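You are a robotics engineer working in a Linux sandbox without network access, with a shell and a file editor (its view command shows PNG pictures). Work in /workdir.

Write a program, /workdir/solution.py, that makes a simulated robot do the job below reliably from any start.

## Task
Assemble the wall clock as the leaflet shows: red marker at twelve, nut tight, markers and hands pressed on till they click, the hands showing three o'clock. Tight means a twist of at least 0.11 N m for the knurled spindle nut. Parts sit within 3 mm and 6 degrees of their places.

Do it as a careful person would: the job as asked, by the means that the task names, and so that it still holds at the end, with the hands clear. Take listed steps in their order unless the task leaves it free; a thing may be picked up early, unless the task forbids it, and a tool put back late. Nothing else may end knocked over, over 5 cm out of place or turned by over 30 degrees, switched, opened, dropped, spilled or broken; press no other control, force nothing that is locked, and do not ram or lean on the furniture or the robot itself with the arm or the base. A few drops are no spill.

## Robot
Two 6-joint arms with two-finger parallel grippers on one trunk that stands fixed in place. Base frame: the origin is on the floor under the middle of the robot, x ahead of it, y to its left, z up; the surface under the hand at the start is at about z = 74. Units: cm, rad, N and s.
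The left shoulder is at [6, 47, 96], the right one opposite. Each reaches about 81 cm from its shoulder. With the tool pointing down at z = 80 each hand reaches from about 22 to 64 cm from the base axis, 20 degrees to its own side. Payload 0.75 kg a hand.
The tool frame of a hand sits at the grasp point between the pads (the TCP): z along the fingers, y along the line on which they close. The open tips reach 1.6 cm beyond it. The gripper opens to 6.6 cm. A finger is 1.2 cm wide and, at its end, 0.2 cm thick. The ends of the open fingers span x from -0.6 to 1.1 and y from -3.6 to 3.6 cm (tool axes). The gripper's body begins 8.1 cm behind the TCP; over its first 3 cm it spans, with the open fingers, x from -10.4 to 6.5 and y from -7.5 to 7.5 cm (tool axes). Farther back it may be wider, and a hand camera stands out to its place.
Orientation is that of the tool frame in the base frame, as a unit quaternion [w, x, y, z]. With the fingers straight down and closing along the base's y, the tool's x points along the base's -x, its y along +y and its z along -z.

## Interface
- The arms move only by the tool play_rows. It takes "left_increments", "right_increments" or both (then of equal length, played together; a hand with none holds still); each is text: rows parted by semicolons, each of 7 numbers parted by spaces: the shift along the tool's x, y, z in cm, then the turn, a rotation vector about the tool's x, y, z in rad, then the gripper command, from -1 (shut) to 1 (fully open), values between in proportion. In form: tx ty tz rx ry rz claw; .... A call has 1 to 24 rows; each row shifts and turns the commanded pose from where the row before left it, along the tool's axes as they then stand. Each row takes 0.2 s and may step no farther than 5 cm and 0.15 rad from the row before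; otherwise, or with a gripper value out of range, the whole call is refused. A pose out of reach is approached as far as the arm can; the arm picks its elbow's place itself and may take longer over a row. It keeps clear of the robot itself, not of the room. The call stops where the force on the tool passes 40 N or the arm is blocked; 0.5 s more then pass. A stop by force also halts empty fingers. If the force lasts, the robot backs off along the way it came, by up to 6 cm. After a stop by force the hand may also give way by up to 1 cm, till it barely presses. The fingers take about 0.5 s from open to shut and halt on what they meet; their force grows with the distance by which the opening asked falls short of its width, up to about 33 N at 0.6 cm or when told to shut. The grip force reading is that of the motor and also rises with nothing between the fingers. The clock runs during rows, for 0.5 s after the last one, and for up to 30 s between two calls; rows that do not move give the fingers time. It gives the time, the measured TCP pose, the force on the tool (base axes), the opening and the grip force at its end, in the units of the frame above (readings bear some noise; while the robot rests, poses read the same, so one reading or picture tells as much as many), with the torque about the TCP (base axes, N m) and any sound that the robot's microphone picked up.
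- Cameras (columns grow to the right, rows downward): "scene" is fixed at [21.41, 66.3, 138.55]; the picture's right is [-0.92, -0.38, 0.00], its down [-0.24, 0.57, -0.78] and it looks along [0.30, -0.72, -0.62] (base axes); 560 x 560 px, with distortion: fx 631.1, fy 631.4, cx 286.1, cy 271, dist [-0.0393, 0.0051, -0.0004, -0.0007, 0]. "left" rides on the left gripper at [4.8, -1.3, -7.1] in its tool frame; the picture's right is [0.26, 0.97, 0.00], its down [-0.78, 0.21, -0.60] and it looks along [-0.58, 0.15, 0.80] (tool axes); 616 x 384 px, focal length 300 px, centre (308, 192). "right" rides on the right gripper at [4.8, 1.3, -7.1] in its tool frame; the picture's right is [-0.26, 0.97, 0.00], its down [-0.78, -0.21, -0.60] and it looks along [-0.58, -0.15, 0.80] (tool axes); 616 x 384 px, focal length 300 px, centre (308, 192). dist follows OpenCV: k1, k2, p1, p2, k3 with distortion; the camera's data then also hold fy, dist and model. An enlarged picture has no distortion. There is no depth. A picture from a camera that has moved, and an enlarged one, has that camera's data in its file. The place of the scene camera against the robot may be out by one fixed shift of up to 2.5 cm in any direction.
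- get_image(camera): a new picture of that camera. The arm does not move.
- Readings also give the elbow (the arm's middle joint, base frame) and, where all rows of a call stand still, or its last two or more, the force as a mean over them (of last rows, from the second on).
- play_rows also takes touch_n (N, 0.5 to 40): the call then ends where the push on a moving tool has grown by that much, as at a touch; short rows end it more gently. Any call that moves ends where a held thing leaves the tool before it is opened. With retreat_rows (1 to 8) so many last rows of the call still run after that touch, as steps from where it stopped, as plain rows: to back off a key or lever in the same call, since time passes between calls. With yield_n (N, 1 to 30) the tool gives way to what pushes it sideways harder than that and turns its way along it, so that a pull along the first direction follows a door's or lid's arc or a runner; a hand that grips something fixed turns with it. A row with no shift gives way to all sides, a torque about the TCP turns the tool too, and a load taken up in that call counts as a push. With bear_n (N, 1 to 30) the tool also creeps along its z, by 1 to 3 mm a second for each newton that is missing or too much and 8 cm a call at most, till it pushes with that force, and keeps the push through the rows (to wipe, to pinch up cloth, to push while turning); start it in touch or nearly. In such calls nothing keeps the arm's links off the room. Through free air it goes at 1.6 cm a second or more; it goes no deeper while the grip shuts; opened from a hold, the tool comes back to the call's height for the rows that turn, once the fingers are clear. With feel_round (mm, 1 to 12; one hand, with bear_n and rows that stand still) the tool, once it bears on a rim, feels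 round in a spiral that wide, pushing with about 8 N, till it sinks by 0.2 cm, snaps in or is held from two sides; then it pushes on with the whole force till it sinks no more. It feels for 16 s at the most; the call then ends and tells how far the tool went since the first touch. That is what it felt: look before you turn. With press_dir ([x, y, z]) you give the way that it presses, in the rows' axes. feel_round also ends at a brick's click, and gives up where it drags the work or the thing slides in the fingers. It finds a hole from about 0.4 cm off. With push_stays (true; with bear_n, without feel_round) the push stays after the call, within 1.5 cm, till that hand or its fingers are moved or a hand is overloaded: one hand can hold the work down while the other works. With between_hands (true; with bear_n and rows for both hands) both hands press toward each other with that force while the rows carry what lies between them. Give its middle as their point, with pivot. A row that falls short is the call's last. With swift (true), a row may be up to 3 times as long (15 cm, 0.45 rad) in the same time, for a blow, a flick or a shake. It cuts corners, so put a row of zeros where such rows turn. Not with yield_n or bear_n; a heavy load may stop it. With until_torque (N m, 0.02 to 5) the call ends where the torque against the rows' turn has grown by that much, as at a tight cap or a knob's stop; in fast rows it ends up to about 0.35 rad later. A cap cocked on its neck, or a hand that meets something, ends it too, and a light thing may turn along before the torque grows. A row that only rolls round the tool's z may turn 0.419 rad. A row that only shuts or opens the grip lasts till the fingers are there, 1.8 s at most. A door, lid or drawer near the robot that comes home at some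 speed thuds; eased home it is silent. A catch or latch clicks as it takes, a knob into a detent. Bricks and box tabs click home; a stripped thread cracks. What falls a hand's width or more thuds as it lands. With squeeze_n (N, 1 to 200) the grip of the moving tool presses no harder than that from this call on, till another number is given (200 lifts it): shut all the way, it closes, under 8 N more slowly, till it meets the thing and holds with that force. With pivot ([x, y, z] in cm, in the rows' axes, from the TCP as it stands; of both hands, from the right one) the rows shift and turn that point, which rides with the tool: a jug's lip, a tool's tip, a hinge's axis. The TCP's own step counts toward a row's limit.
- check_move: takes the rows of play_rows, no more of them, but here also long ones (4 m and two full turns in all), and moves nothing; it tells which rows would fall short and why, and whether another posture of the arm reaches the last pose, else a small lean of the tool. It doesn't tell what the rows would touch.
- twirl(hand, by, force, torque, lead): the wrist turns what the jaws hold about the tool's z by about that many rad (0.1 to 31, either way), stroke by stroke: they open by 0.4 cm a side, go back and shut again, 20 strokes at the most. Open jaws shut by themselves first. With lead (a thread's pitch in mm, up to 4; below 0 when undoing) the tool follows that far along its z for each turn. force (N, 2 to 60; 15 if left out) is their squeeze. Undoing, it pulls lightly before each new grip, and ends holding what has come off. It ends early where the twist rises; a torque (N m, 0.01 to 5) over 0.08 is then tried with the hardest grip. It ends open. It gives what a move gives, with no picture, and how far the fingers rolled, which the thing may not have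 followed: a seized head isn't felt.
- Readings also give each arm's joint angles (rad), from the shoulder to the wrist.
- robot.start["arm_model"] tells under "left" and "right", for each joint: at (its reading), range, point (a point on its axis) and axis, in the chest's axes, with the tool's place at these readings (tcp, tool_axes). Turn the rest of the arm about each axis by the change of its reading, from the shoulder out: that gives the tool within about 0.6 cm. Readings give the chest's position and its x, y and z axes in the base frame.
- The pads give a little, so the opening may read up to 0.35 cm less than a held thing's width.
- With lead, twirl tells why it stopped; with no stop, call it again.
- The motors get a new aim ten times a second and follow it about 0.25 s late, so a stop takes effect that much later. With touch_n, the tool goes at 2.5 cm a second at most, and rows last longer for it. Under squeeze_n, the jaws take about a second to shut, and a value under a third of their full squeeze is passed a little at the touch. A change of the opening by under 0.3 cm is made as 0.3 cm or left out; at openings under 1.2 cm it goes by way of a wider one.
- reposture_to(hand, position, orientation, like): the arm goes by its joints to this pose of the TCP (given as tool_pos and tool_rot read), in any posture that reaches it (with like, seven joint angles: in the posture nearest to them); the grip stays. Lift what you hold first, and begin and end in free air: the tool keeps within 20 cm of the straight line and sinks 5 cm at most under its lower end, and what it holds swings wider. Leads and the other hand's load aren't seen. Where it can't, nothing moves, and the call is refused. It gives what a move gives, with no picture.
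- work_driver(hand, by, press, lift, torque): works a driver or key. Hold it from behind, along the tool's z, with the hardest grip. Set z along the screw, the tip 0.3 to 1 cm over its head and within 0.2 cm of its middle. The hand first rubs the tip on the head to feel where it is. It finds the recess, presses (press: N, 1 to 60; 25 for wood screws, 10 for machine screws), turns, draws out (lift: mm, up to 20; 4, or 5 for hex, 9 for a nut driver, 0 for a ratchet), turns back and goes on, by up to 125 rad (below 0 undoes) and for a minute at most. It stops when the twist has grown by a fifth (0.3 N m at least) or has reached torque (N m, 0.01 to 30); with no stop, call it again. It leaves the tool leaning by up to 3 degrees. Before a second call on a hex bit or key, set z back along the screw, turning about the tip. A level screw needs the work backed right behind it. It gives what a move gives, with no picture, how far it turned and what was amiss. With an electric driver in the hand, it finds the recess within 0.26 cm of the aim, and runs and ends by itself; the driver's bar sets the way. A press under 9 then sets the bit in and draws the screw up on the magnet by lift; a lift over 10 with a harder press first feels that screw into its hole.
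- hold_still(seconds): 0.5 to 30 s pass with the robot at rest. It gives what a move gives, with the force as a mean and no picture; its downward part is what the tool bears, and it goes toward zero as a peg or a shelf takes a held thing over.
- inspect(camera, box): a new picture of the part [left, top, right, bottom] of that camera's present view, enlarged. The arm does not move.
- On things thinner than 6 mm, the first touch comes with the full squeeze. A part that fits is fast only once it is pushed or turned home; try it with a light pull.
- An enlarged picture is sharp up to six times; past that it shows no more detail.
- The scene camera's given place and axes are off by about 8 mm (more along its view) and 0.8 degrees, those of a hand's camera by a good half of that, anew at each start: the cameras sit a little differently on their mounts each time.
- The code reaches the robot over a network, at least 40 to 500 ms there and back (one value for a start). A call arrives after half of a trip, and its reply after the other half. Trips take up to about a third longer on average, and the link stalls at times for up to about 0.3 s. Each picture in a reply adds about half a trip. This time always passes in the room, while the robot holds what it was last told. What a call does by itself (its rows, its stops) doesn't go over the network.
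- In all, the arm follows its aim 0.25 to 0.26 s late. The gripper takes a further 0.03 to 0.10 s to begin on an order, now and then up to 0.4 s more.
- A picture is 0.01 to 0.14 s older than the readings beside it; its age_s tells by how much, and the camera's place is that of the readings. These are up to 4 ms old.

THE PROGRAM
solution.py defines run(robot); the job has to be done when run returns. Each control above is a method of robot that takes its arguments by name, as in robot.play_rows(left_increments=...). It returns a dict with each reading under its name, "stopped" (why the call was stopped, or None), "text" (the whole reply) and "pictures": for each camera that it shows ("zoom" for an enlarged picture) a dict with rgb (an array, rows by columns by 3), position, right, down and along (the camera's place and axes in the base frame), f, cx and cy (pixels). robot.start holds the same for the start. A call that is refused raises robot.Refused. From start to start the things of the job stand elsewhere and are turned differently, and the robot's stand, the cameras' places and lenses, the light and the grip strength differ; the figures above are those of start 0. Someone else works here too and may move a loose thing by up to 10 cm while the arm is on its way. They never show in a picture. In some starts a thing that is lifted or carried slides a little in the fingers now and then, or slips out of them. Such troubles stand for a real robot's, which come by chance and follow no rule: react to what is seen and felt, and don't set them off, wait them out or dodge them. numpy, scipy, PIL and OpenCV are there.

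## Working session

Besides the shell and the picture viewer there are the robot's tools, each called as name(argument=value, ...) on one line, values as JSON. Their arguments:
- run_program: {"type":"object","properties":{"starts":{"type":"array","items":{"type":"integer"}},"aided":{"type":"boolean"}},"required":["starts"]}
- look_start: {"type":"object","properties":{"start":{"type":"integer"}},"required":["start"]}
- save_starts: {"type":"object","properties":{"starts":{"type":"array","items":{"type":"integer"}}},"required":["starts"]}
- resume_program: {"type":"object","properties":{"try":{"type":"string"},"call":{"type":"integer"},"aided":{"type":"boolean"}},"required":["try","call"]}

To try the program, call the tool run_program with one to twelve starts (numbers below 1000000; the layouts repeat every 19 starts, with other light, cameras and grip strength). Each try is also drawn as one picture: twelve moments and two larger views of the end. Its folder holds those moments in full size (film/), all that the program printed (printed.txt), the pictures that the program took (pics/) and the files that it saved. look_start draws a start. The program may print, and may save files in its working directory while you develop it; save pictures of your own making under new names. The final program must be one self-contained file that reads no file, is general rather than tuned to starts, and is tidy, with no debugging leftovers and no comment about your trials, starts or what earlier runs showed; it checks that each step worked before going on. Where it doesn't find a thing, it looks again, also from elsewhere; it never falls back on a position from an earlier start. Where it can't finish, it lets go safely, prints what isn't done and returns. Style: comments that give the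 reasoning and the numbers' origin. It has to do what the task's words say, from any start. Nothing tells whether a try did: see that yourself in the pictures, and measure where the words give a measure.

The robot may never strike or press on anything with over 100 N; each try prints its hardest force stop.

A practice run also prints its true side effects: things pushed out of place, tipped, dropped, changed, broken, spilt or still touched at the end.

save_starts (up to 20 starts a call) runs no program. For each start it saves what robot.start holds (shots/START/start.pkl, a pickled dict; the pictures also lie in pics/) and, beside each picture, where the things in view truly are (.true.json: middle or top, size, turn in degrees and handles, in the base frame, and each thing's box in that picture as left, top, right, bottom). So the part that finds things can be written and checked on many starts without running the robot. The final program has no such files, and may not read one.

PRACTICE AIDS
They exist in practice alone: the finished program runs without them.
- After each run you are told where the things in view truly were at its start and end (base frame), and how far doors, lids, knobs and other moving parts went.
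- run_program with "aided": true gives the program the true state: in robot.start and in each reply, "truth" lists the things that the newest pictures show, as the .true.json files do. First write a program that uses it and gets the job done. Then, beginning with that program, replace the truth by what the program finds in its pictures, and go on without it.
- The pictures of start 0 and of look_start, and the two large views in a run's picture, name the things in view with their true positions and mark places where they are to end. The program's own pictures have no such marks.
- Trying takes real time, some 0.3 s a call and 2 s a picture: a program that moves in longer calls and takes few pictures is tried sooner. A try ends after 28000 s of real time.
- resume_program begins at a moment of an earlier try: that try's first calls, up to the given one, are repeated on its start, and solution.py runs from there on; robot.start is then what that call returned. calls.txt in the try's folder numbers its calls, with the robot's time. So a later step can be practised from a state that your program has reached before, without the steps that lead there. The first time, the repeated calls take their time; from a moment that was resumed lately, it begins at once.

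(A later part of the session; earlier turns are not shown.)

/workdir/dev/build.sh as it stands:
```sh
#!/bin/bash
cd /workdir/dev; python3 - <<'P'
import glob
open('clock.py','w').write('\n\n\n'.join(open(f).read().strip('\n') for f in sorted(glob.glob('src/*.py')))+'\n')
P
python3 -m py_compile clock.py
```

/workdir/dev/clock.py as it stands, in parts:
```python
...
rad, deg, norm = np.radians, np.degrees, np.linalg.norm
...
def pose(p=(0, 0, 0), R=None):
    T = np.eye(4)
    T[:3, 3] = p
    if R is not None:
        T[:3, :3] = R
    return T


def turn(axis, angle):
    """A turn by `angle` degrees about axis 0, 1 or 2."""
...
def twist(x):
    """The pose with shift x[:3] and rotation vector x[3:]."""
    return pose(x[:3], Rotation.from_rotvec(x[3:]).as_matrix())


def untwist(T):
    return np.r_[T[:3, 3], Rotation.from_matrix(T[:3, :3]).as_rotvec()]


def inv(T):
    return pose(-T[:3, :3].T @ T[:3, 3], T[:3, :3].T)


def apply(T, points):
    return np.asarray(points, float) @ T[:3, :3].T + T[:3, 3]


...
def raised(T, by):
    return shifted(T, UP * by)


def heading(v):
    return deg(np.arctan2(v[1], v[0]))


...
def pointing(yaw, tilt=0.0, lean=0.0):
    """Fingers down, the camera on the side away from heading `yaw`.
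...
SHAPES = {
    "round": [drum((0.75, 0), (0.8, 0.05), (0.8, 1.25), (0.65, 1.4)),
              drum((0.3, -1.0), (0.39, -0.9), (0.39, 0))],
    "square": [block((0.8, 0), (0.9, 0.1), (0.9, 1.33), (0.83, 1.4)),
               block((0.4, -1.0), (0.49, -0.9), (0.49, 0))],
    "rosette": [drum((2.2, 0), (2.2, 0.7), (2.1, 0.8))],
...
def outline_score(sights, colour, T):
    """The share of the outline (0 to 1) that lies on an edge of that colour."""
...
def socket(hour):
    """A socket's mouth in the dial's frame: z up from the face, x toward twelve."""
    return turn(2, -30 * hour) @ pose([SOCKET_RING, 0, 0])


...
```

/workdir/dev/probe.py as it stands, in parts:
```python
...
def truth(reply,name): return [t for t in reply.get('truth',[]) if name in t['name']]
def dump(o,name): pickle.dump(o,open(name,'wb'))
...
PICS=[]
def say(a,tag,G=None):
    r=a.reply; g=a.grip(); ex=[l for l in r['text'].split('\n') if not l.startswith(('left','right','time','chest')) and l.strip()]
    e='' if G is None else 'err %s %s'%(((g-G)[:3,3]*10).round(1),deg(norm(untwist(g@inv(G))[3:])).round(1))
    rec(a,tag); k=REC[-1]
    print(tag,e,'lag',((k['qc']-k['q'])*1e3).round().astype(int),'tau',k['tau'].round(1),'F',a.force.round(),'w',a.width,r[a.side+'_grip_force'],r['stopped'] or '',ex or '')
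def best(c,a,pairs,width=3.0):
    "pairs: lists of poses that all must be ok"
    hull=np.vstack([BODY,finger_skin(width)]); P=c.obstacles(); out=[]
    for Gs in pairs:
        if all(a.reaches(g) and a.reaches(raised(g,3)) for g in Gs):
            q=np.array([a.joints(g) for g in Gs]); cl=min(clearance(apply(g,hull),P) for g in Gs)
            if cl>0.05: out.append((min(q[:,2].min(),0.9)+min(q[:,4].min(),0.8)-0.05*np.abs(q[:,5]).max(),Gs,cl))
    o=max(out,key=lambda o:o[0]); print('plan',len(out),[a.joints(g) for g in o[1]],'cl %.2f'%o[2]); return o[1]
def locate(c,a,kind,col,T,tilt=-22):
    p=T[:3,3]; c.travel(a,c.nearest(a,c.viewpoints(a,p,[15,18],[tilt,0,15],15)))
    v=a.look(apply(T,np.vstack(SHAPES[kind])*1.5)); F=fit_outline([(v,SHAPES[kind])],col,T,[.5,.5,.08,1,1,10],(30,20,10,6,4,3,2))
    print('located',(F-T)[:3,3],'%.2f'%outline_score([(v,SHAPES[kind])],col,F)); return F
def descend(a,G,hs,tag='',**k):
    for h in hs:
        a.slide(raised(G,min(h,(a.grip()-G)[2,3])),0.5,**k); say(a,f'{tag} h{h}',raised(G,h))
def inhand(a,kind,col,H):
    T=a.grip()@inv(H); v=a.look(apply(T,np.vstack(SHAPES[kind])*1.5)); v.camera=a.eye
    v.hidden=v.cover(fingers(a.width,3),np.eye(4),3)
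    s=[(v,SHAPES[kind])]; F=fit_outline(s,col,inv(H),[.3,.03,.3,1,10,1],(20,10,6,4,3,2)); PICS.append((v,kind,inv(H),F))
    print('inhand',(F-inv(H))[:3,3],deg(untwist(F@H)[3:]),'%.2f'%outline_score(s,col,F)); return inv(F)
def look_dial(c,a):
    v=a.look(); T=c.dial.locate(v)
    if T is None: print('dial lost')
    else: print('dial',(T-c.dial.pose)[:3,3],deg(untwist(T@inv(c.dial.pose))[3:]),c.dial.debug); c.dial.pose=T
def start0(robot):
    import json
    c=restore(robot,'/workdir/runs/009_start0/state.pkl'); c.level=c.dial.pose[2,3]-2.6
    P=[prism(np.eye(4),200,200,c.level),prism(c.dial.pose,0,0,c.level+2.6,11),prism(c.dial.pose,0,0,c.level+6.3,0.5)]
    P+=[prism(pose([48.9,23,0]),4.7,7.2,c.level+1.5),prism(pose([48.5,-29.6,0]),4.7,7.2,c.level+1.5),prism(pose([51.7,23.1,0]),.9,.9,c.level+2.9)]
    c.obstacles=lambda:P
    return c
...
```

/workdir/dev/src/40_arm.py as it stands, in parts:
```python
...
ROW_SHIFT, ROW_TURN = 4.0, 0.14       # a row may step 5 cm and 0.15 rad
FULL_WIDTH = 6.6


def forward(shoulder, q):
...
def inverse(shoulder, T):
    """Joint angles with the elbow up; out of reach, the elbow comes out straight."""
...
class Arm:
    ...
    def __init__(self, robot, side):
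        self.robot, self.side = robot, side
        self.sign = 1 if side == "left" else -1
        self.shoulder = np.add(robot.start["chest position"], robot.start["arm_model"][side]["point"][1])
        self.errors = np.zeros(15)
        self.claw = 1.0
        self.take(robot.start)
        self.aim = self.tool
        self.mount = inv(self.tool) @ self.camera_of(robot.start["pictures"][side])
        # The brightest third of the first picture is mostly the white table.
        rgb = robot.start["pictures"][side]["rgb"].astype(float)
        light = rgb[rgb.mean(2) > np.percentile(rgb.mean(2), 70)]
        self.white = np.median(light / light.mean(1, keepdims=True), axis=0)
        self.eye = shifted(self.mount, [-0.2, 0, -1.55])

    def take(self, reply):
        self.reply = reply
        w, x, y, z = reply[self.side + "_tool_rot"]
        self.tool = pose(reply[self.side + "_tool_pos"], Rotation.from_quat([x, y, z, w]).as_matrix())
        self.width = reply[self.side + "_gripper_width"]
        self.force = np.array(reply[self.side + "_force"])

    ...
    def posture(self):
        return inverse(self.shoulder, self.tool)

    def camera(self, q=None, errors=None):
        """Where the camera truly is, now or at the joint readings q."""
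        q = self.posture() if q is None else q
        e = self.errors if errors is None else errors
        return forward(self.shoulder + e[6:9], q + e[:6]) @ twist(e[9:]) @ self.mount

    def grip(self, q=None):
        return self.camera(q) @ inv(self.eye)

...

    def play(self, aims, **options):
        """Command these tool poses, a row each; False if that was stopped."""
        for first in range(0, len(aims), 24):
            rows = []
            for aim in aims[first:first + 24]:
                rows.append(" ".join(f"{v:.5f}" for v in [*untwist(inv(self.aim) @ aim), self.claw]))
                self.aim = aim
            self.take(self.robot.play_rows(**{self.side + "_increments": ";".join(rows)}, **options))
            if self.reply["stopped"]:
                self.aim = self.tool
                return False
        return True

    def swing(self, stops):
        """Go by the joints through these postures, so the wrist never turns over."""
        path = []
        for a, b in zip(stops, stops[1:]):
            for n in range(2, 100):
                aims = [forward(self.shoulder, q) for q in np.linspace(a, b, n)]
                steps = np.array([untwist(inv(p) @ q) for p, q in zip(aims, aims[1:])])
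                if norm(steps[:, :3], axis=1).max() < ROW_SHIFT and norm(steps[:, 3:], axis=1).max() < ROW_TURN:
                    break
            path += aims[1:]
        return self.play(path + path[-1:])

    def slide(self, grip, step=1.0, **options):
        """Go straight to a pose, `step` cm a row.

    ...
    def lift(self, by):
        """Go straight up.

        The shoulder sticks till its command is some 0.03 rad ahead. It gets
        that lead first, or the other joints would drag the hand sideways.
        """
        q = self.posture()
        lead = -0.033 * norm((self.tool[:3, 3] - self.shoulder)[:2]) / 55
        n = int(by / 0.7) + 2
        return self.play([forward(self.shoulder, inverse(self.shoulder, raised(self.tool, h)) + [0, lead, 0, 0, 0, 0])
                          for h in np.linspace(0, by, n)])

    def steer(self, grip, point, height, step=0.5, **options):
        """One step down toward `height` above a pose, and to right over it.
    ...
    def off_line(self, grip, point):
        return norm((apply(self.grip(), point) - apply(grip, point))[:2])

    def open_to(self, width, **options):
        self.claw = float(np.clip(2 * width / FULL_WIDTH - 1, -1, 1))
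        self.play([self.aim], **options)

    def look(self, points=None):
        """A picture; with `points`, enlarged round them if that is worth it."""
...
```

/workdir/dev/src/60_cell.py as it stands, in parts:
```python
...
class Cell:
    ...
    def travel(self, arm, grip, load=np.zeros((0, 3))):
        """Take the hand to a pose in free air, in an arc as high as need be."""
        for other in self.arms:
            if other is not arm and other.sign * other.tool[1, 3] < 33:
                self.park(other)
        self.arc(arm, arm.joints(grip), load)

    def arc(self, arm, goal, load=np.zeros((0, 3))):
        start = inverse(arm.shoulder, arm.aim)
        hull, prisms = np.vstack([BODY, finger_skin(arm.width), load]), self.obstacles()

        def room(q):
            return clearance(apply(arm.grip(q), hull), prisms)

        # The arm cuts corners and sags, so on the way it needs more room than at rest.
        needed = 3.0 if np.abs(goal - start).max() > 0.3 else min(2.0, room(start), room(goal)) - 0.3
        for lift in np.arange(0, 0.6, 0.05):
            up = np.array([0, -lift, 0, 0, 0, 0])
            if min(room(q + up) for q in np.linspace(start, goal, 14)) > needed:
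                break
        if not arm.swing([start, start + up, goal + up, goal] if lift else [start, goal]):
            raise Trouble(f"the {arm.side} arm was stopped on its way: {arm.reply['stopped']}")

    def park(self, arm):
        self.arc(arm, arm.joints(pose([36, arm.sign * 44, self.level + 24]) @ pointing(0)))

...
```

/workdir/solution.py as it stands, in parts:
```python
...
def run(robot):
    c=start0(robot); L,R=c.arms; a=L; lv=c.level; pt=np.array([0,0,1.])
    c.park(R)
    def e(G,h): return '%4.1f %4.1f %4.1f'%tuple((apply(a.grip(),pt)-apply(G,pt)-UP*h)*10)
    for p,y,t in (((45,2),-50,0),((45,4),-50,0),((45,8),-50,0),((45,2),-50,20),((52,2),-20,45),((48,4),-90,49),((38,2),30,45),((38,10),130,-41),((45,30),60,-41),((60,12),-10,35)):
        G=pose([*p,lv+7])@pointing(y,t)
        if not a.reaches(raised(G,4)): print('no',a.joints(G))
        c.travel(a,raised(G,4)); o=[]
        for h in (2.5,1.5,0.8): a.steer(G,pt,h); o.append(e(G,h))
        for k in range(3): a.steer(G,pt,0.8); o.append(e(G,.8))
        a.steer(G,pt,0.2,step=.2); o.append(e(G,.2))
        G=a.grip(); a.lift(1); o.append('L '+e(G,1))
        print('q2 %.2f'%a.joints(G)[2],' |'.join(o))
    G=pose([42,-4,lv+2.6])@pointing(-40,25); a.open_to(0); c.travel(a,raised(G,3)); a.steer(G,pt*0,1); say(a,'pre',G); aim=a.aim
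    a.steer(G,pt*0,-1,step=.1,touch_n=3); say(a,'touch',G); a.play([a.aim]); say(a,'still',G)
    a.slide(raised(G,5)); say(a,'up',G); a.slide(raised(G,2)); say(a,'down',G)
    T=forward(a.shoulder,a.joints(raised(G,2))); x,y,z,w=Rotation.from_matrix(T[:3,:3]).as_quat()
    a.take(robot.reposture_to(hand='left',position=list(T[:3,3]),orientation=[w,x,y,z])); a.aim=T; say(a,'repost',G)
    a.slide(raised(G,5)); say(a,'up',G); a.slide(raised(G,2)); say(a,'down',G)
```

resume_program(try="runs/009_start0", call=80, aided=true)

```text
start 0: the program crashed; ended at 284 s after 93 calls; force stops 0; side effects: none; picture: runs/015_start0/film.png
truly, at the start (base frame, cm): terrazzo clock dial middle [49.3, -5.9, 78.0], turned -91.0 degrees; centre rosette middle [61.9, 10.0, 76.3], turned -91.0 degrees; round hour marker middle [41.8, 10.1, 75.7], turned -31.0 degrees; round hour marker middle [46.0, 31.8, 75.7], turned 119.0 degrees; yellow square hour marker middle [51.6, 23.0, 76.6], turned -91.0 degrees; round hour marker middle [50.4, 8.4, 75.7], turned 13.0 degrees; round hour marker middle [51.5, 17.8, 76.6], turned -91.0 degrees; green square hour marker middle [51.1, -24.4, 76.6], turned -91.0 degrees; round hour marker middle [41.1, -21.5, 75.7], turned -43.0 degrees; round hour marker middle [40.0, -28.5, 75.7], turned -66.0 degrees; blue square hour marker middle [37.9, 17.8, 75.8], turned -143.0 degrees; round hour marker middle [54.4, -31.9, 75.7], turned -90.0 degrees; round hour marker middle [51.0, -34.8, 76.6], turned -91.0 degrees; red square hour marker middle [42.0, -37.3, 75.8], turned -66.0 degrees; knurled spindle nut middle [62.0, 18.5, 76.4], turned -91.0 degrees; short hour hand middle [62.5, -20.3, 76.3], turned -56.0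 degrees
truly, at the end (base frame, cm): terrazzo clock dial middle [49.3, -5.9, 78.0], turned -91.0 degrees; centre rosette middle [61.9, 10.0, 76.3], turned -91.0 degrees; round hour marker middle [41.8, 10.1, 75.7], turned -31.0 degrees; round hour marker middle [46.0, 31.8, 75.7], turned 119.0 degrees; yellow square hour marker middle [51.6, 23.0, 76.6], turned -91.0 degrees; round hour marker middle [50.4, 8.4, 75.7], turned 13.0 degrees; round hour marker middle [51.5, 17.8, 76.6], turned -91.0 degrees; green square hour marker middle [51.1, -24.4, 76.6], turned -91.0 degrees; round hour marker middle [41.1, -21.5, 75.7], turned -43.0 degrees; round hour marker middle [40.0, -28.5, 75.7], turned -66.0 degrees; blue square hour marker middle [37.9, 17.8, 75.8], turned -143.0 degrees; round hour marker middle [54.4, -31.9, 75.7], turned -90.0 degrees; round hour marker middle [51.0, -34.8, 76.6], turned -91.0 degrees; red square hour marker middle [42.0, -37.3, 75.8], turned -66.0 degrees; knurled spindle nut middle [62.0, 18.5, 76.4], turned -91.0 degrees; short hour hand middle [62.5, -20.3, 76.3], turned -56.0 degrees
no [-0.84  1.14  0.4  -0.04  1.6  -0.06]
q2 0.43  2.0  0.3 -0.9 |-3.3  5.1 -22.3 |-0.4  0.9 -16.4 |-0.4  0.2 -16.7 |-0.3  0.1 -16.2 | 2.2 -2.5 -9.6 | 0.2  0.8 -11.1 |L  2.7  6.0  4.7
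q2 0.68  6.1 -1.1 22.3 | 2.5 -3.9  3.9 |-2.9  1.8 -9.9 |-2.0  1.0 -8.7 | 0.9 -1.9 -9.7 |-0.1 -0.4 -9.3 |-0.1 -0.5 -3.3 |L  0.7  6.4  1.3
q2 1.01  2.9  2.7  5.6 | 2.5 -2.6 10.3 | 1.3 -3.3  7.9 |-2.3  1.7 -4.0 |-0.1  0.7 -3.9 | 0.4  0.0 -4.1 | 0.8 -0.8  1.8 |L  2.7  5.0  5.2
q2 1.26  0.8  0.2  1.9 |-0.9 -2.3  8.3 | 0.9 -2.3 11.4 | 0.3  0.6  0.9 | 0.0 -0.8  0.9 |-0.6 -0.2 -1.3 | 0.1  0.3 -0.5 |L  2.9  4.6  2.6
q2 1.36  0.0 -0.9  8.3 |-1.3 -0.0  0.0 |-1.0  1.9 -1.5 |-0.3  0.1 -0.3 |-0.3  0.1 -0.4 |-0.3 -0.2 -0.5 | 1.9 -0.5 -0.2 |L  5.9  4.6 11.5
q2 1.40  1.2  3.3 -5.0 | 0.2 -0.9  5.2 |-0.7 -1.6  0.3 |-0.5 -0.2 -1.6 |-0.1 -0.1 -2.0 | 0.1 -0.1 -2.3 |-0.3  0.3  1.3 |L  3.6  2.9  7.9
q2 0.99  0.3  2.0 -1.1 | 1.2 -3.0  0.8 |-1.1  0.7 -0.5 | 0.1 -1.1 -1.1 |-0.6 -0.0 -1.1 |-0.7  0.2 -0.9 |-0.3 -0.4  2.4 |L  4.2  2.7  3.9
no [-0.84  0.36  2.13 -2.96  0.1  -0.28]
q2 2.13  5.3 -2.4 20.6 |-3.5 -1.7  0.7 |-1.2 -0.4  1.0 |-0.4  1.0 -0.6 | 0.0  1.0 -0.9 | 1.2 -0.2  0.5 | 1.4 -0.0  0.4 |L  2.3  7.3 11.7
Traceback (most recent call last):
  File "solution.py", line 14, in run
    G=a.grip(); a.lift(1); o.append('L '+e(G,1))
                ~~~~~~^^^
  File "/workdir/dev/clock.py", line 467, in lift
    return self.play([forward(self.shoulder, inverse(self.shoulder, raised(self.tool, h)) + [0, lead, 0, 0, 0, 0])
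           ~~~~~~~~~^^^^^^^^^^^^^^^^^^^^^^^^^^^^^^^^^^^^^^^^^^^^^^^^^^^^^^^^^^^^^^^^^^^^^^^^^^^^^^^^^^^^^^^^^^^^^^
  File "/workdir/dev/clock.py", line 427, in play
    self.take(self.robot.play_rows(**{self.side + "_increments": ";".join(rows)}, **options))
              ~~~~~~~~~~~~~~~~~~~~^^^^^^^^^^^^^^^^^^^^^^^^^^^^^^^^^^^^^^^^^^^^^^^^^^^^^^^^^^
Refused: row 1 steps farther than a row can; nothing moved
```

```bash
cd /workdir; python3 - <<'P'
s=open('dev/src/40_arm.py').read()
a=s.index('    def play('); b=s.index('    def swing(')
s=s[:a]+'''    def play(self, aims, **options):
        """Command these tool poses, a row each; False if that was stopped."""
        rows = []
        for aim in aims:
            step = untwist(inv(self.aim) @ aim)
            for left in range(int(max(norm(step[:3]) / 4.9, norm(step[3:]) / 0.148)) + 1, 0, -1):
                step = untwist(inv(self.aim) @ aim) / left
                rows.append(" ".join(f"{v:.5f}" for v in [*step, self.claw]))
                self.aim = self.aim @ twist(step)
        for first in range(0, len(rows), 24):
            text = ";".join(rows[first:first + 24])
            self.take(self.robot.play_rows(**{self.side + "_increments": text}, **options))
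            if self.reply["stopped"]:
                self.aim, self.anchored = self.tool, False
                return False
        return True

    def anchor(self):
        """Rows add to a command that can't be read; in free air, set it outright."""
        if not self.anchored:
            x, y, z, w = Rotation.from_matrix(self.aim[:3, :3]).as_quat()
            self.take(self.robot.reposture_to(hand=self.side, position=self.aim[:3, 3].tolist(),
                                              orientation=[w, x, y, z],
                                              like=self.reply[self.side + "_joint angles"]))
            self.anchored = True

'''+s[b:]
s=s.replace("self.aim = self.tool\n        self.mount","self.aim, self.anchored = self.tool, False\n        self.mount")
open('dev/src/40_arm.py','w').write(s)
s=open('dev/src/60_cell.py').read()
s=s.replace("        start = inverse(arm.shoulder, arm.aim)\n","        arm.anchor()\n        start = inverse(arm.shoulder, arm.aim)\n")
s=s.replace("""        if not arm.swing([start, start + up, goal + up, goal] if lift else [start, goal]):""","""        # Always arrive from above: the shoulder then lags by a known 0.01 rad.
        stops = [start, start + up, goal + up - 0.06 * SHOULDER, goal + 0.01 * SHOULDER]
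        if not arm.swing(stops if lift else stops[1:]):""").replace("up = np.array([0, -lift, 0, 0, 0, 0])","up = -lift * SHOULDER")
open('dev/src/60_cell.py','w').write(s)
s=open('dev/src/40_arm.py').read()
s=s.replace("FULL_WIDTH = 6.6\n","FULL_WIDTH = 6.6\nSHOULDER = np.eye(6)[1]               # this way the shoulder lowers the arm\n").replace("+ [0, lead, 0, 0, 0, 0]","+ lead * SHOULDER").replace("        q = self.posture()\n        lead","        lead")
open('dev/src/40_arm.py','w').write(s)
s=open('solution.py').read()
s=s.replace("((45,2),-50,0),((45,4),-50,0),","((45,4),-50,0),((45,6),-50,0),").replace("((38,10),130,-41),","((38,10),90,-41),").replace("c.park(R)","say(a,'first'); a.anchor(); say(a,'anch')").replace("o=[]","o=[e(G,4)]")
open('solution.py','w').write(s)
P
dev/build.sh
```

```text
(no output)
```

resume_program(try="runs/009_start0", call=80, aided=true)

```text
start 0: the program ran to its end; ended at 277 s after 102 calls; force stops 0; side effects: none; picture: runs/016_start0/film.png
truly, at the start (base frame, cm): terrazzo clock dial middle [49.3, -5.9, 78.0], turned -91.0 degrees; centre rosette middle [61.9, 10.0, 76.3], turned -91.0 degrees; round hour marker middle [41.8, 10.1, 75.7], turned -31.0 degrees; round hour marker middle [46.0, 31.8, 75.7], turned 119.0 degrees; yellow square hour marker middle [51.6, 23.0, 76.6], turned -91.0 degrees; round hour marker middle [50.4, 8.4, 75.7], turned 13.0 degrees; round hour marker middle [51.5, 17.8, 76.6], turned -91.0 degrees; green square hour marker middle [51.1, -24.4, 76.6], turned -91.0 degrees; round hour marker middle [41.1, -21.5, 75.7], turned -43.0 degrees; round hour marker middle [40.0, -28.5, 75.7], turned -66.0 degrees; blue square hour marker middle [37.9, 17.8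, 75.8], turned -143.0 degrees; round hour marker middle [54.4, -31.9, 75.7], turned -90.0 degrees; round hour marker middle [51.0, -34.8, 76.6], turned -91.0 degrees; red square hour marker middle [42.0, -37.3, 75.8], turned -66.0 degrees; knurled spindle nut middle [62.0, 18.5, 76.4], turned -91.0 degrees; short hour hand middle [62.5, -20.3, 76.3], turned -56.0 degrees
truly, at the end (base frame, cm): terrazzo clock dial middle [49.3, -5.9, 78.0], turned -91.0 degrees; centre rosette middle [61.9, 10.0, 76.3], turned -91.0 degrees; round hour marker middle [41.8, 10.1, 75.7], turned -31.0 degrees; round hour marker middle [46.0, 31.8, 75.7], turned 119.0 degrees; yellow square hour marker middle [51.6, 23.0, 76.6], turned -91.0 degrees; round hour marker middle [50.4, 8.4, 75.7], turned 13.0 degrees; round hour marker middle [51.5, 17.8, 76.6], turned -91.0 degrees; green square hour marker middle [51.1, -24.4, 76.6], turned -91.0 degrees; round hour marker middle [41.1, -21.5, 75.7], turned -43.0 degrees; round hour marker middle [40.0, -28.5, 75.7], turned -66.0 degrees; blue square hour marker middle [37.9, 17.8, 75.8], turned -143.0 degrees; round hour marker middle [54.4, -31.9, 75.7], turned -90.0 degrees; red square hour marker middle [42.0, -37.3, 75.8], turned -66.0 degrees; knurled spindle nut middle [62.0, 18.5, 76.4], turned -91.0 degrees; short hour hand middle [62.5, -20.3, 76.3], turned -56.0 degrees; long minute hand middle [62.7, -33.1, 76.5], turned -156.0 degrees
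| 0.1  0.5  1.3 | 0.7 -0.1  0.2 | 0.3  0.2 -1.0 | 0.1  0.4 -1.4 |-1.0 -0.0 -3.3 |-0.5 -0.4  2.4 |L -2.7  3.0 -9.0
q2 1.22 -1.2  2.6 -10.1 |-0.8 -0.4  1.8 |-0.2 -0.3 -0.9 |-0.7  0.4  0.9 | 0.6 -0.5  0.1 |-1.0  1.1 -3.6 |-1.1  1.2 -3.9 | 1.2 -0.9  2.9 |L -2.8  3.0 -11.7
q2 1.34 -3.0  3.2 -12.2 |-0.7  1.1 -2.1 |-1.1  1.9 -2.5 |-0.2 -1.8  3.7 | 1.3 -1.9  2.2 | 0.5 -1.0 -0.8 | 0.3  0.3 -1.7 |-0.6  1.5 -1.3 |L -0.9  2.2 -10.1
q2 1.41 -2.8 -0.8 -11.8 |-0.9  0.6 -1.2 |-0.9  0.5  1.8 |-0.6  0.5 -0.5 | 0.1  0.3 -0.8 | 0.1  0.4 -1.0 | 0.4 -0.4 -0.2 |-0.6 -0.4  1.6 |L -1.5  1.7 -8.1
q2 0.99 -2.5  5.9 -10.8 |-0.8  2.1 -2.2 | 0.9 -2.5  3.0 |-0.6  0.2 -1.7 |-0.6  0.1 -1.8 | 0.7 -2.6 -0.5 |-0.3  1.2 -1.7 | 0.1 -0.2  2.4 |L -1.4  2.6 -11.0
q2 1.94 -1.7  1.2 -8.4 |-1.1  0.2  3.3 |-0.4  0.8 -0.8 |-0.6 -0.1  0.6 |-0.8 -0.1  0.3 |-0.7  0.2 -1.5 | 0.3  0.5 -2.1 |-0.1  0.6  1.1 |L -1.2  1.6 -6.5
q2 1.59 -5.0  1.0 -12.0 |-2.4  1.0  0.8 | 1.2 -0.3  2.4 | 1.7  0.0  1.6 | 0.8  0.3  0.6 |-1.5 -0.1 -1.2 |-0.4 -0.3 -1.6 |-0.5 -0.4  0.3 |L -2.7  0.4 -9.7
q2 1.17 -5.7  4.5 -15.9 |-2.5  1.7 -3.3 | 1.6 -2.4  4.6 | 2.3 -2.6  2.7 |-0.0  0.7 -3.1 |-0.4  1.4 -4.7 | 0.1 -0.2 -4.7 | 0.1 -0.5  1.0 |L -4.9  3.4 -11.8
pre err [-0.1 -0.2 10. ] 0.4 lag [  9  -8 -15  -3  -7  12] tau [ 0.1  0.   2.5 -0.   1.9  0. ] F [-6.  9.  3.] w 0.0 25.2  
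touch err [ 1.6 -0.9  9.4] 0.3 lag [0 0 0 0 0 0] tau [-0.7 -0.5 -1.6 -0.2 -1.1 -0. ] F [ 3. -6. -1.] w 0.0 25.7 stopped in row 5 (left hand): the force on the tool changed by as much as was asked; the commanded pose now lies on the row's line, as far along as the tool got ["stopped in row 5 (left hand): the force on the tool changed by as much as was asked; the commanded pose now lies on the row's line, as far along as the tool got"]
still err [-0.5  1.4  8.1] 0.8 lag [  0   0   1   7 -16  -6] tau [-0.   1.3  2.2 -0.1  1.2  0. ] F [-4.  6. -1.] w 0.0 25.9  
up err [-1.   4.6 31.8] 1.5 lag [ -1 -28  -4  -1 -11   1] tau [-0.1  1.8  0.6 -0.1 -0.2 -0. ] F [ 1. -1. -4.] w 0.0 25.6  
down err [ 3.9 -4.6 37.4] 1.5 lag [ -2  -8  13   0 -22  -1] tau [-0.6 -0.3 -1.7 -0.  -1.1  0. ] F [ 4. -6. -1.] w 0.0 25.3  
repost err [-0.5  2.  16. ] 0.6 lag [-2 -5 -2  3 -3 -3] tau [-0.4 -1.9 -1.6  0.1 -0.6  0.1] F [ 1. -3.  3.] w 0.0 26.0  
up err [-4.6  8.5 18.1] 3.0 lag [ -3 -49 -16   4   5  -5] tau [ 0.   2.3  0.9  0.  -0.1  0. ] F [ 1. -1. -4.] w 0.0 25.5  
down err [ 1.1  0.6 22.5] 0.2 lag [ -5 -46 -10   7  -7 -12] tau [ 0.1  0.9 -1.2  0.  -1.1 -0. ] F [ 5. -7. -3.] w 0.0 25.8
```

```bash
cd /workdir
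sed -i 's/goal + 0.01 \* SHOULDER\]/goal - 0.008 * SHOULDER]/; s/by a known 0.01 rad/by a known 0.008 rad/' dev/src/60_cell.py; sed -i 's/lead = -0.033/lead = -0.05/; s/some 0.03 rad ahead/some 0.05 rad ahead/' dev/src/40_arm.py; dev/build.sh
python3 - <<'P'
s=open('/workdir/dev/probe.py').read()
a=s.index('def descend'); b=s.index('def inhand')
s=s[:a]+'''def descend(a,G,hs,tag='',pt=np.zeros(3),tol=None,quiet=False,**k):
    for h in hs:
        a.steer(G,pt,h,**k)
        if not quiet: sayp(a,f'{tag} h{h}',G,pt)
    for i in range(5 if tol else 0):
        if a.off_line(G,pt)<tol: break
        a.steer(G,pt,h,**k)
    if tol or quiet: sayp(a,f'{tag} fin{i if tol else ""}',G,pt)
def sayp(a,tag,G,pt=np.zeros(3)):
    r=a.reply; ex=[l for l in r['text'].split('\\n') if not l.startswith(('left','right','time','chest')) and l.strip()]
    print(tag,((apply(a.grip(),pt)-apply(G,pt))*10).round(1),'F',a.force.round(),'w',a.width,ex or '')
def held(T,G,pt):
    H=inv(T)@G; return H@pose([0,apply(inv(H),pt)[1],0])
def tr(robot,a,name,near):
    t=min(truth(robot.get_image(camera=a.side),name),key=lambda t:norm(t['centre']-np.array(near)),default=None); print('TRUTH',t and (t['centre'],t['yaw'],t['tilt'],t['foot_top_z']))
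'''+s[b:]
open('/workdir/dev/probe.py','w').write(s)
P
cat > solution.py <<'P'
import sys; sys.path.insert(0,'/workdir/dev')
from probe import *
def run(robot):
    c=start0(robot); L,R=c.arms; a=L; lv=c.level
    try:
      for n,(T,hour) in enumerate(((pose([51.6,17.9,lv+1.5]),8),(pose([41.9,10.2,lv+.8])@turn(2,59)@turn(1,-90)@pose([0,0,-.2]),7))):
        if n==1:
            v=[locate(c,a,'round','black',T@turn(1,k)@pose([0,0,-.4*(k>0)])) for k in (0,180)]; vv=a.look(); T=max(v,key=lambda F:outline_score([(vv,SHAPES['round'])],'black',F)); print(heading(T[:,2]))
        else: T=locate(c,a,'round','black',T)
        mid=apply(T,[0,0,.85])
        if n==0: Gs=[pose(mid)@pointing(y,t)@pose([0,0,.35]) for y in range(0,360,20) for t in (28,)]
        else: Gs=[pose(mid)@pointing(heading(T[:,2])+y,t)@pose([0,0,.35]) for y,t in ((0,-41),(180,49))]
        S=c.dial.pose@socket(hour)
        G,P=best(c,a,[(g,S@turn(2,s)@inv(T)@g) for g in Gs for s in range(0,360,15)]); H=inv(T)@G; spin=inv(S)@P@inv(H)
        a.open_to(3.0); c.travel(a,raised(G,4)); descend(a,G,(2.0,0.8,0.3,0),'pick',quiet=True)
        a.open_to(0); sayp(a,'shut',G); H=held(T,a.grip(),[0,0,.85]); a.lift(3); sayp(a,'up',G)
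        c.travel(a,raised(S@spin@H,5)); look_dial(c,a); H=inhand(a,'round','black',H); S=c.dial.pose@socket(hour); P=S@spin@H; pt=apply(inv(H),[0,0,-1])
        a.slide(raised(P,3)); descend(a,P,(2,1.3),'put',pt,0.07); descend(a,P,(0.8,0.5,0.2,0),'in',pt); PICS.append((a.look(),))
        for k in range(8):
            a.play([raised(a.aim,-.25),raised(a.aim,-.5)]); sayp(a,'press',P,pt)
            if 'click' in a.reply['text']: break
        PICS.append((a.look(),))
        a.play([raised(a.aim,.5*k+.5)]); sayp(a,'ease',P); a.open_to(3); sayp(a,'open',P); a.lift(4); look_dial(c,a); PICS.append((a.look(),)); tr(robot,a,'round',S[:3,3])
    finally: dump(PICS,'pics.pkl')
P
```

```text
(no output)
```

resume_program(try="runs/009_start0", call=80, aided=true)

```text
start 0: the program ran to its end; ended at 243 s after 86 calls; force stops 1, the hardest at 42 N; side effects: none; picture: runs/017_start0/film.png
truly, at the start (base frame, cm): terrazzo clock dial middle [49.3, -5.9, 78.0], turned -91.0 degrees; centre rosette middle [61.9, 10.0, 76.3], turned -91.0 degrees; round hour marker middle [41.8, 10.1, 75.7], turned -31.0 degrees; round hour marker middle [46.0, 31.8, 75.7], turned 119.0 degrees; yellow square hour marker middle [51.6, 23.0, 76.6], turned -91.0 degrees; round hour marker middle [50.4, 8.4, 75.7], turned 13.0 degrees; round hour marker middle [51.5, 17.8, 76.6], turned -91.0 degrees; green square hour marker middle [51.1, -24.4, 76.6], turned -91.0 degrees; round hour marker middle [41.1, -21.5, 75.7], turned -43.0 degrees; round hour marker middle [40.0, -28.5, 75.7], turned -66.0 degrees; blue square hour marker middle [37.9, 17.8, 75.8], turned -143.0 degrees; round hour marker middle [54.4, -31.9, 75.7], turned -90.0 degrees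; round hour marker middle [51.0, -34.8, 76.6], turned -91.0 degrees; red square hour marker middle [42.0, -37.3, 75.8], turned -66.0 degrees; knurled spindle nut middle [62.0, 18.5, 76.4], turned -91.0 degrees; short hour hand middle [62.5, -20.3, 76.3], turned -56.0 degrees
truly, at the end (base frame, cm): terrazzo clock dial middle [48.9, -5.3, 78.0], turned -90.0 degrees; centre rosette middle [62.0, 10.0, 76.3], turned -91.0 degrees; round hour marker middle [41.4, 7.0, 75.7], turned 84.0 degrees; round hour marker middle [46.0, 31.8, 75.7], turned 119.0 degrees; yellow square hour marker middle [51.6, 23.0, 76.6], turned -91.0 degrees; round hour marker middle [50.4, 8.4, 75.7], turned 13.0 degrees; round hour marker middle [44.4, 2.5, 77.7], turned 30.0 degrees; green square hour marker middle [51.1, -24.4, 76.6], turned -91.0 degrees; round hour marker middle [41.2, -21.5, 75.7], turned -43.0 degrees; round hour marker middle [40.0, -28.6, 75.7], turned -66.0 degrees; blue square hour marker middle [37.9, 17.8, 75.8], turned -144.0 degrees; round hour marker middle [54.4, -32.0, 75.7], turned -90.0 degrees; round hour marker middle [51.0, -34.8, 76.6], turned -91.0 degrees; red square hour marker middle [42.0, -37.3, 75.8], turned -66.0 degrees; knurled spindle nut middle [62.1, 18.5, 76.4], turned -91.0 degrees; long minute hand middle [62.7, -33.1, 76.5], turned -156.0 degrees
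s so far: 1, the hardest at 42 N']
dial [-0.43  0.6   0.04] [0.02 0.12 0.62] (np.int64(233), np.float64(0.2593276618970957))
TRUTH ([44.4, 2.6, 77.7], 30.0, 0, [76.5, 78.9])
located [0.2  0.24 0.01] 0.27
located [ 0.1   0.02 -0.01] 0.84
58.91058045418321
plan 8 [array([-0.46,  0.91,  1.38, -0.99,  1.17,  2.12]), array([-0.68,  0.98,  1.05, -0.85,  1.13, -1.44])] cl 0.19
pick fin [ 2.1 -2.5  8.2] F [-11.   8.  19.] w 2.83 ['stops so far: 1, the hardest at 42 N']
shut [ 5.2 -4.8  9. ] F [-6.  2. 15.] w 1.38 ['stops so far: 1, the hardest at 42 N']
up [ 7.7 -3.8 20.9] F [-5.  3.  1.] w 0.0 ['stops so far: 1, the hardest at 42 N', 'stopped in row 4 (left hand): the held thing left the tool; the commanded pose is now the measured one']
dial [ 0.04 -0.01 -0.02] [-0.08 -0.   -0.08] (np.int64(125), np.float64(0.24318651919216205))
inhand [0.06 0.   0.02] [ 0.   -0.94  0.  ] 0.06
put h2 [-0.5 -1.1 22.7] F [ 2. -2.  3.] w 0.0 ['stops so far: 1, the hardest at 42 N']
put h1.3 [-1.5  0.9 10. ] F [-3.  2.  3.] w 0.0 ['stops so far: 1, the hardest at 42 N']
put fin1 [0.1 0.1 8.7] F [ 0. -1.  2.] w 0.0 ['stops so far: 1, the hardest at 42 N']
in h0.8 [0.1 0.2 8.4] F [ 1. -0.  0.] w 0.0 ['stops so far: 1, the hardest at 42 N']
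in h0.5 [0.7 0.  7.6] F [ 3. -2.  2.] w 0.0 ['stops so far: 1, the hardest at 42 N']
in h0.2 [-0.1  0.4  1.7] F [-1.  2.  1.] w 0.0 ['stops so far: 1, the hardest at 42 N']
in h0 [-0.2  0.2 -0.3] F [-2.  1.  2.] w 0.0 ['stops so far: 1, the hardest at 42 N']
press [-0.1 -0.6 -0.5] F [-0.  3.  7.] w 0.0 ['stops so far: 1, the hardest at 42 N']
press [ 0.1 -1.2 -0.4] F [-4.  8. 10.] w 0.0 ['stops so far: 1, the hardest at 42 N']
press [ 0.3 -1.7 -0.7] F [-9. 11. 14.] w 0.0 ['stops so far: 1, the hardest at 42 N']
press [ 0.9 -2.5 -0.7] F [-9. 11. 18.] w 0.0 ['stops so far: 1, the hardest at 42 N']
press [ 1.8 -3.9 -0.4] F [-11.  16.  22.] w 0.0 ['stops so far: 1, the hardest at 42 N']
press [ 2.1 -5.  -0.5] F [-7. 12. 23.] w 0.0 ['stops so far: 1, the hardest at 42 N']
press [ 3.5 -6.7 -0.3] F [-13.  17.  27.] w 0.0 ['stops so far: 1, the hardest at 42 N']
press [ 4.2 -7.6 -0.2] F [-14.  19.  29.] w 0.0 ['stops so far: 1, the hardest at 42 N']
ease [ 2.2 -4.5 -0.4] F [12. -9.  4.] w 0.0 ['stops so far: 1, the hardest at 42 N']
open [ 3.3 -1.7 -0.4] F [10. -7.  4.] w 2.94 ['stops so far: 1, the hardest at 42 N']
dial [-0.    0.01  0.  ] [-0.17  0.02  0.09] (np.int64(115), np.float64(0.2862792851487841))
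TRUTH ([44.4, 2.5, 77.7], 30.0, 0, [76.5, 78.9])
```

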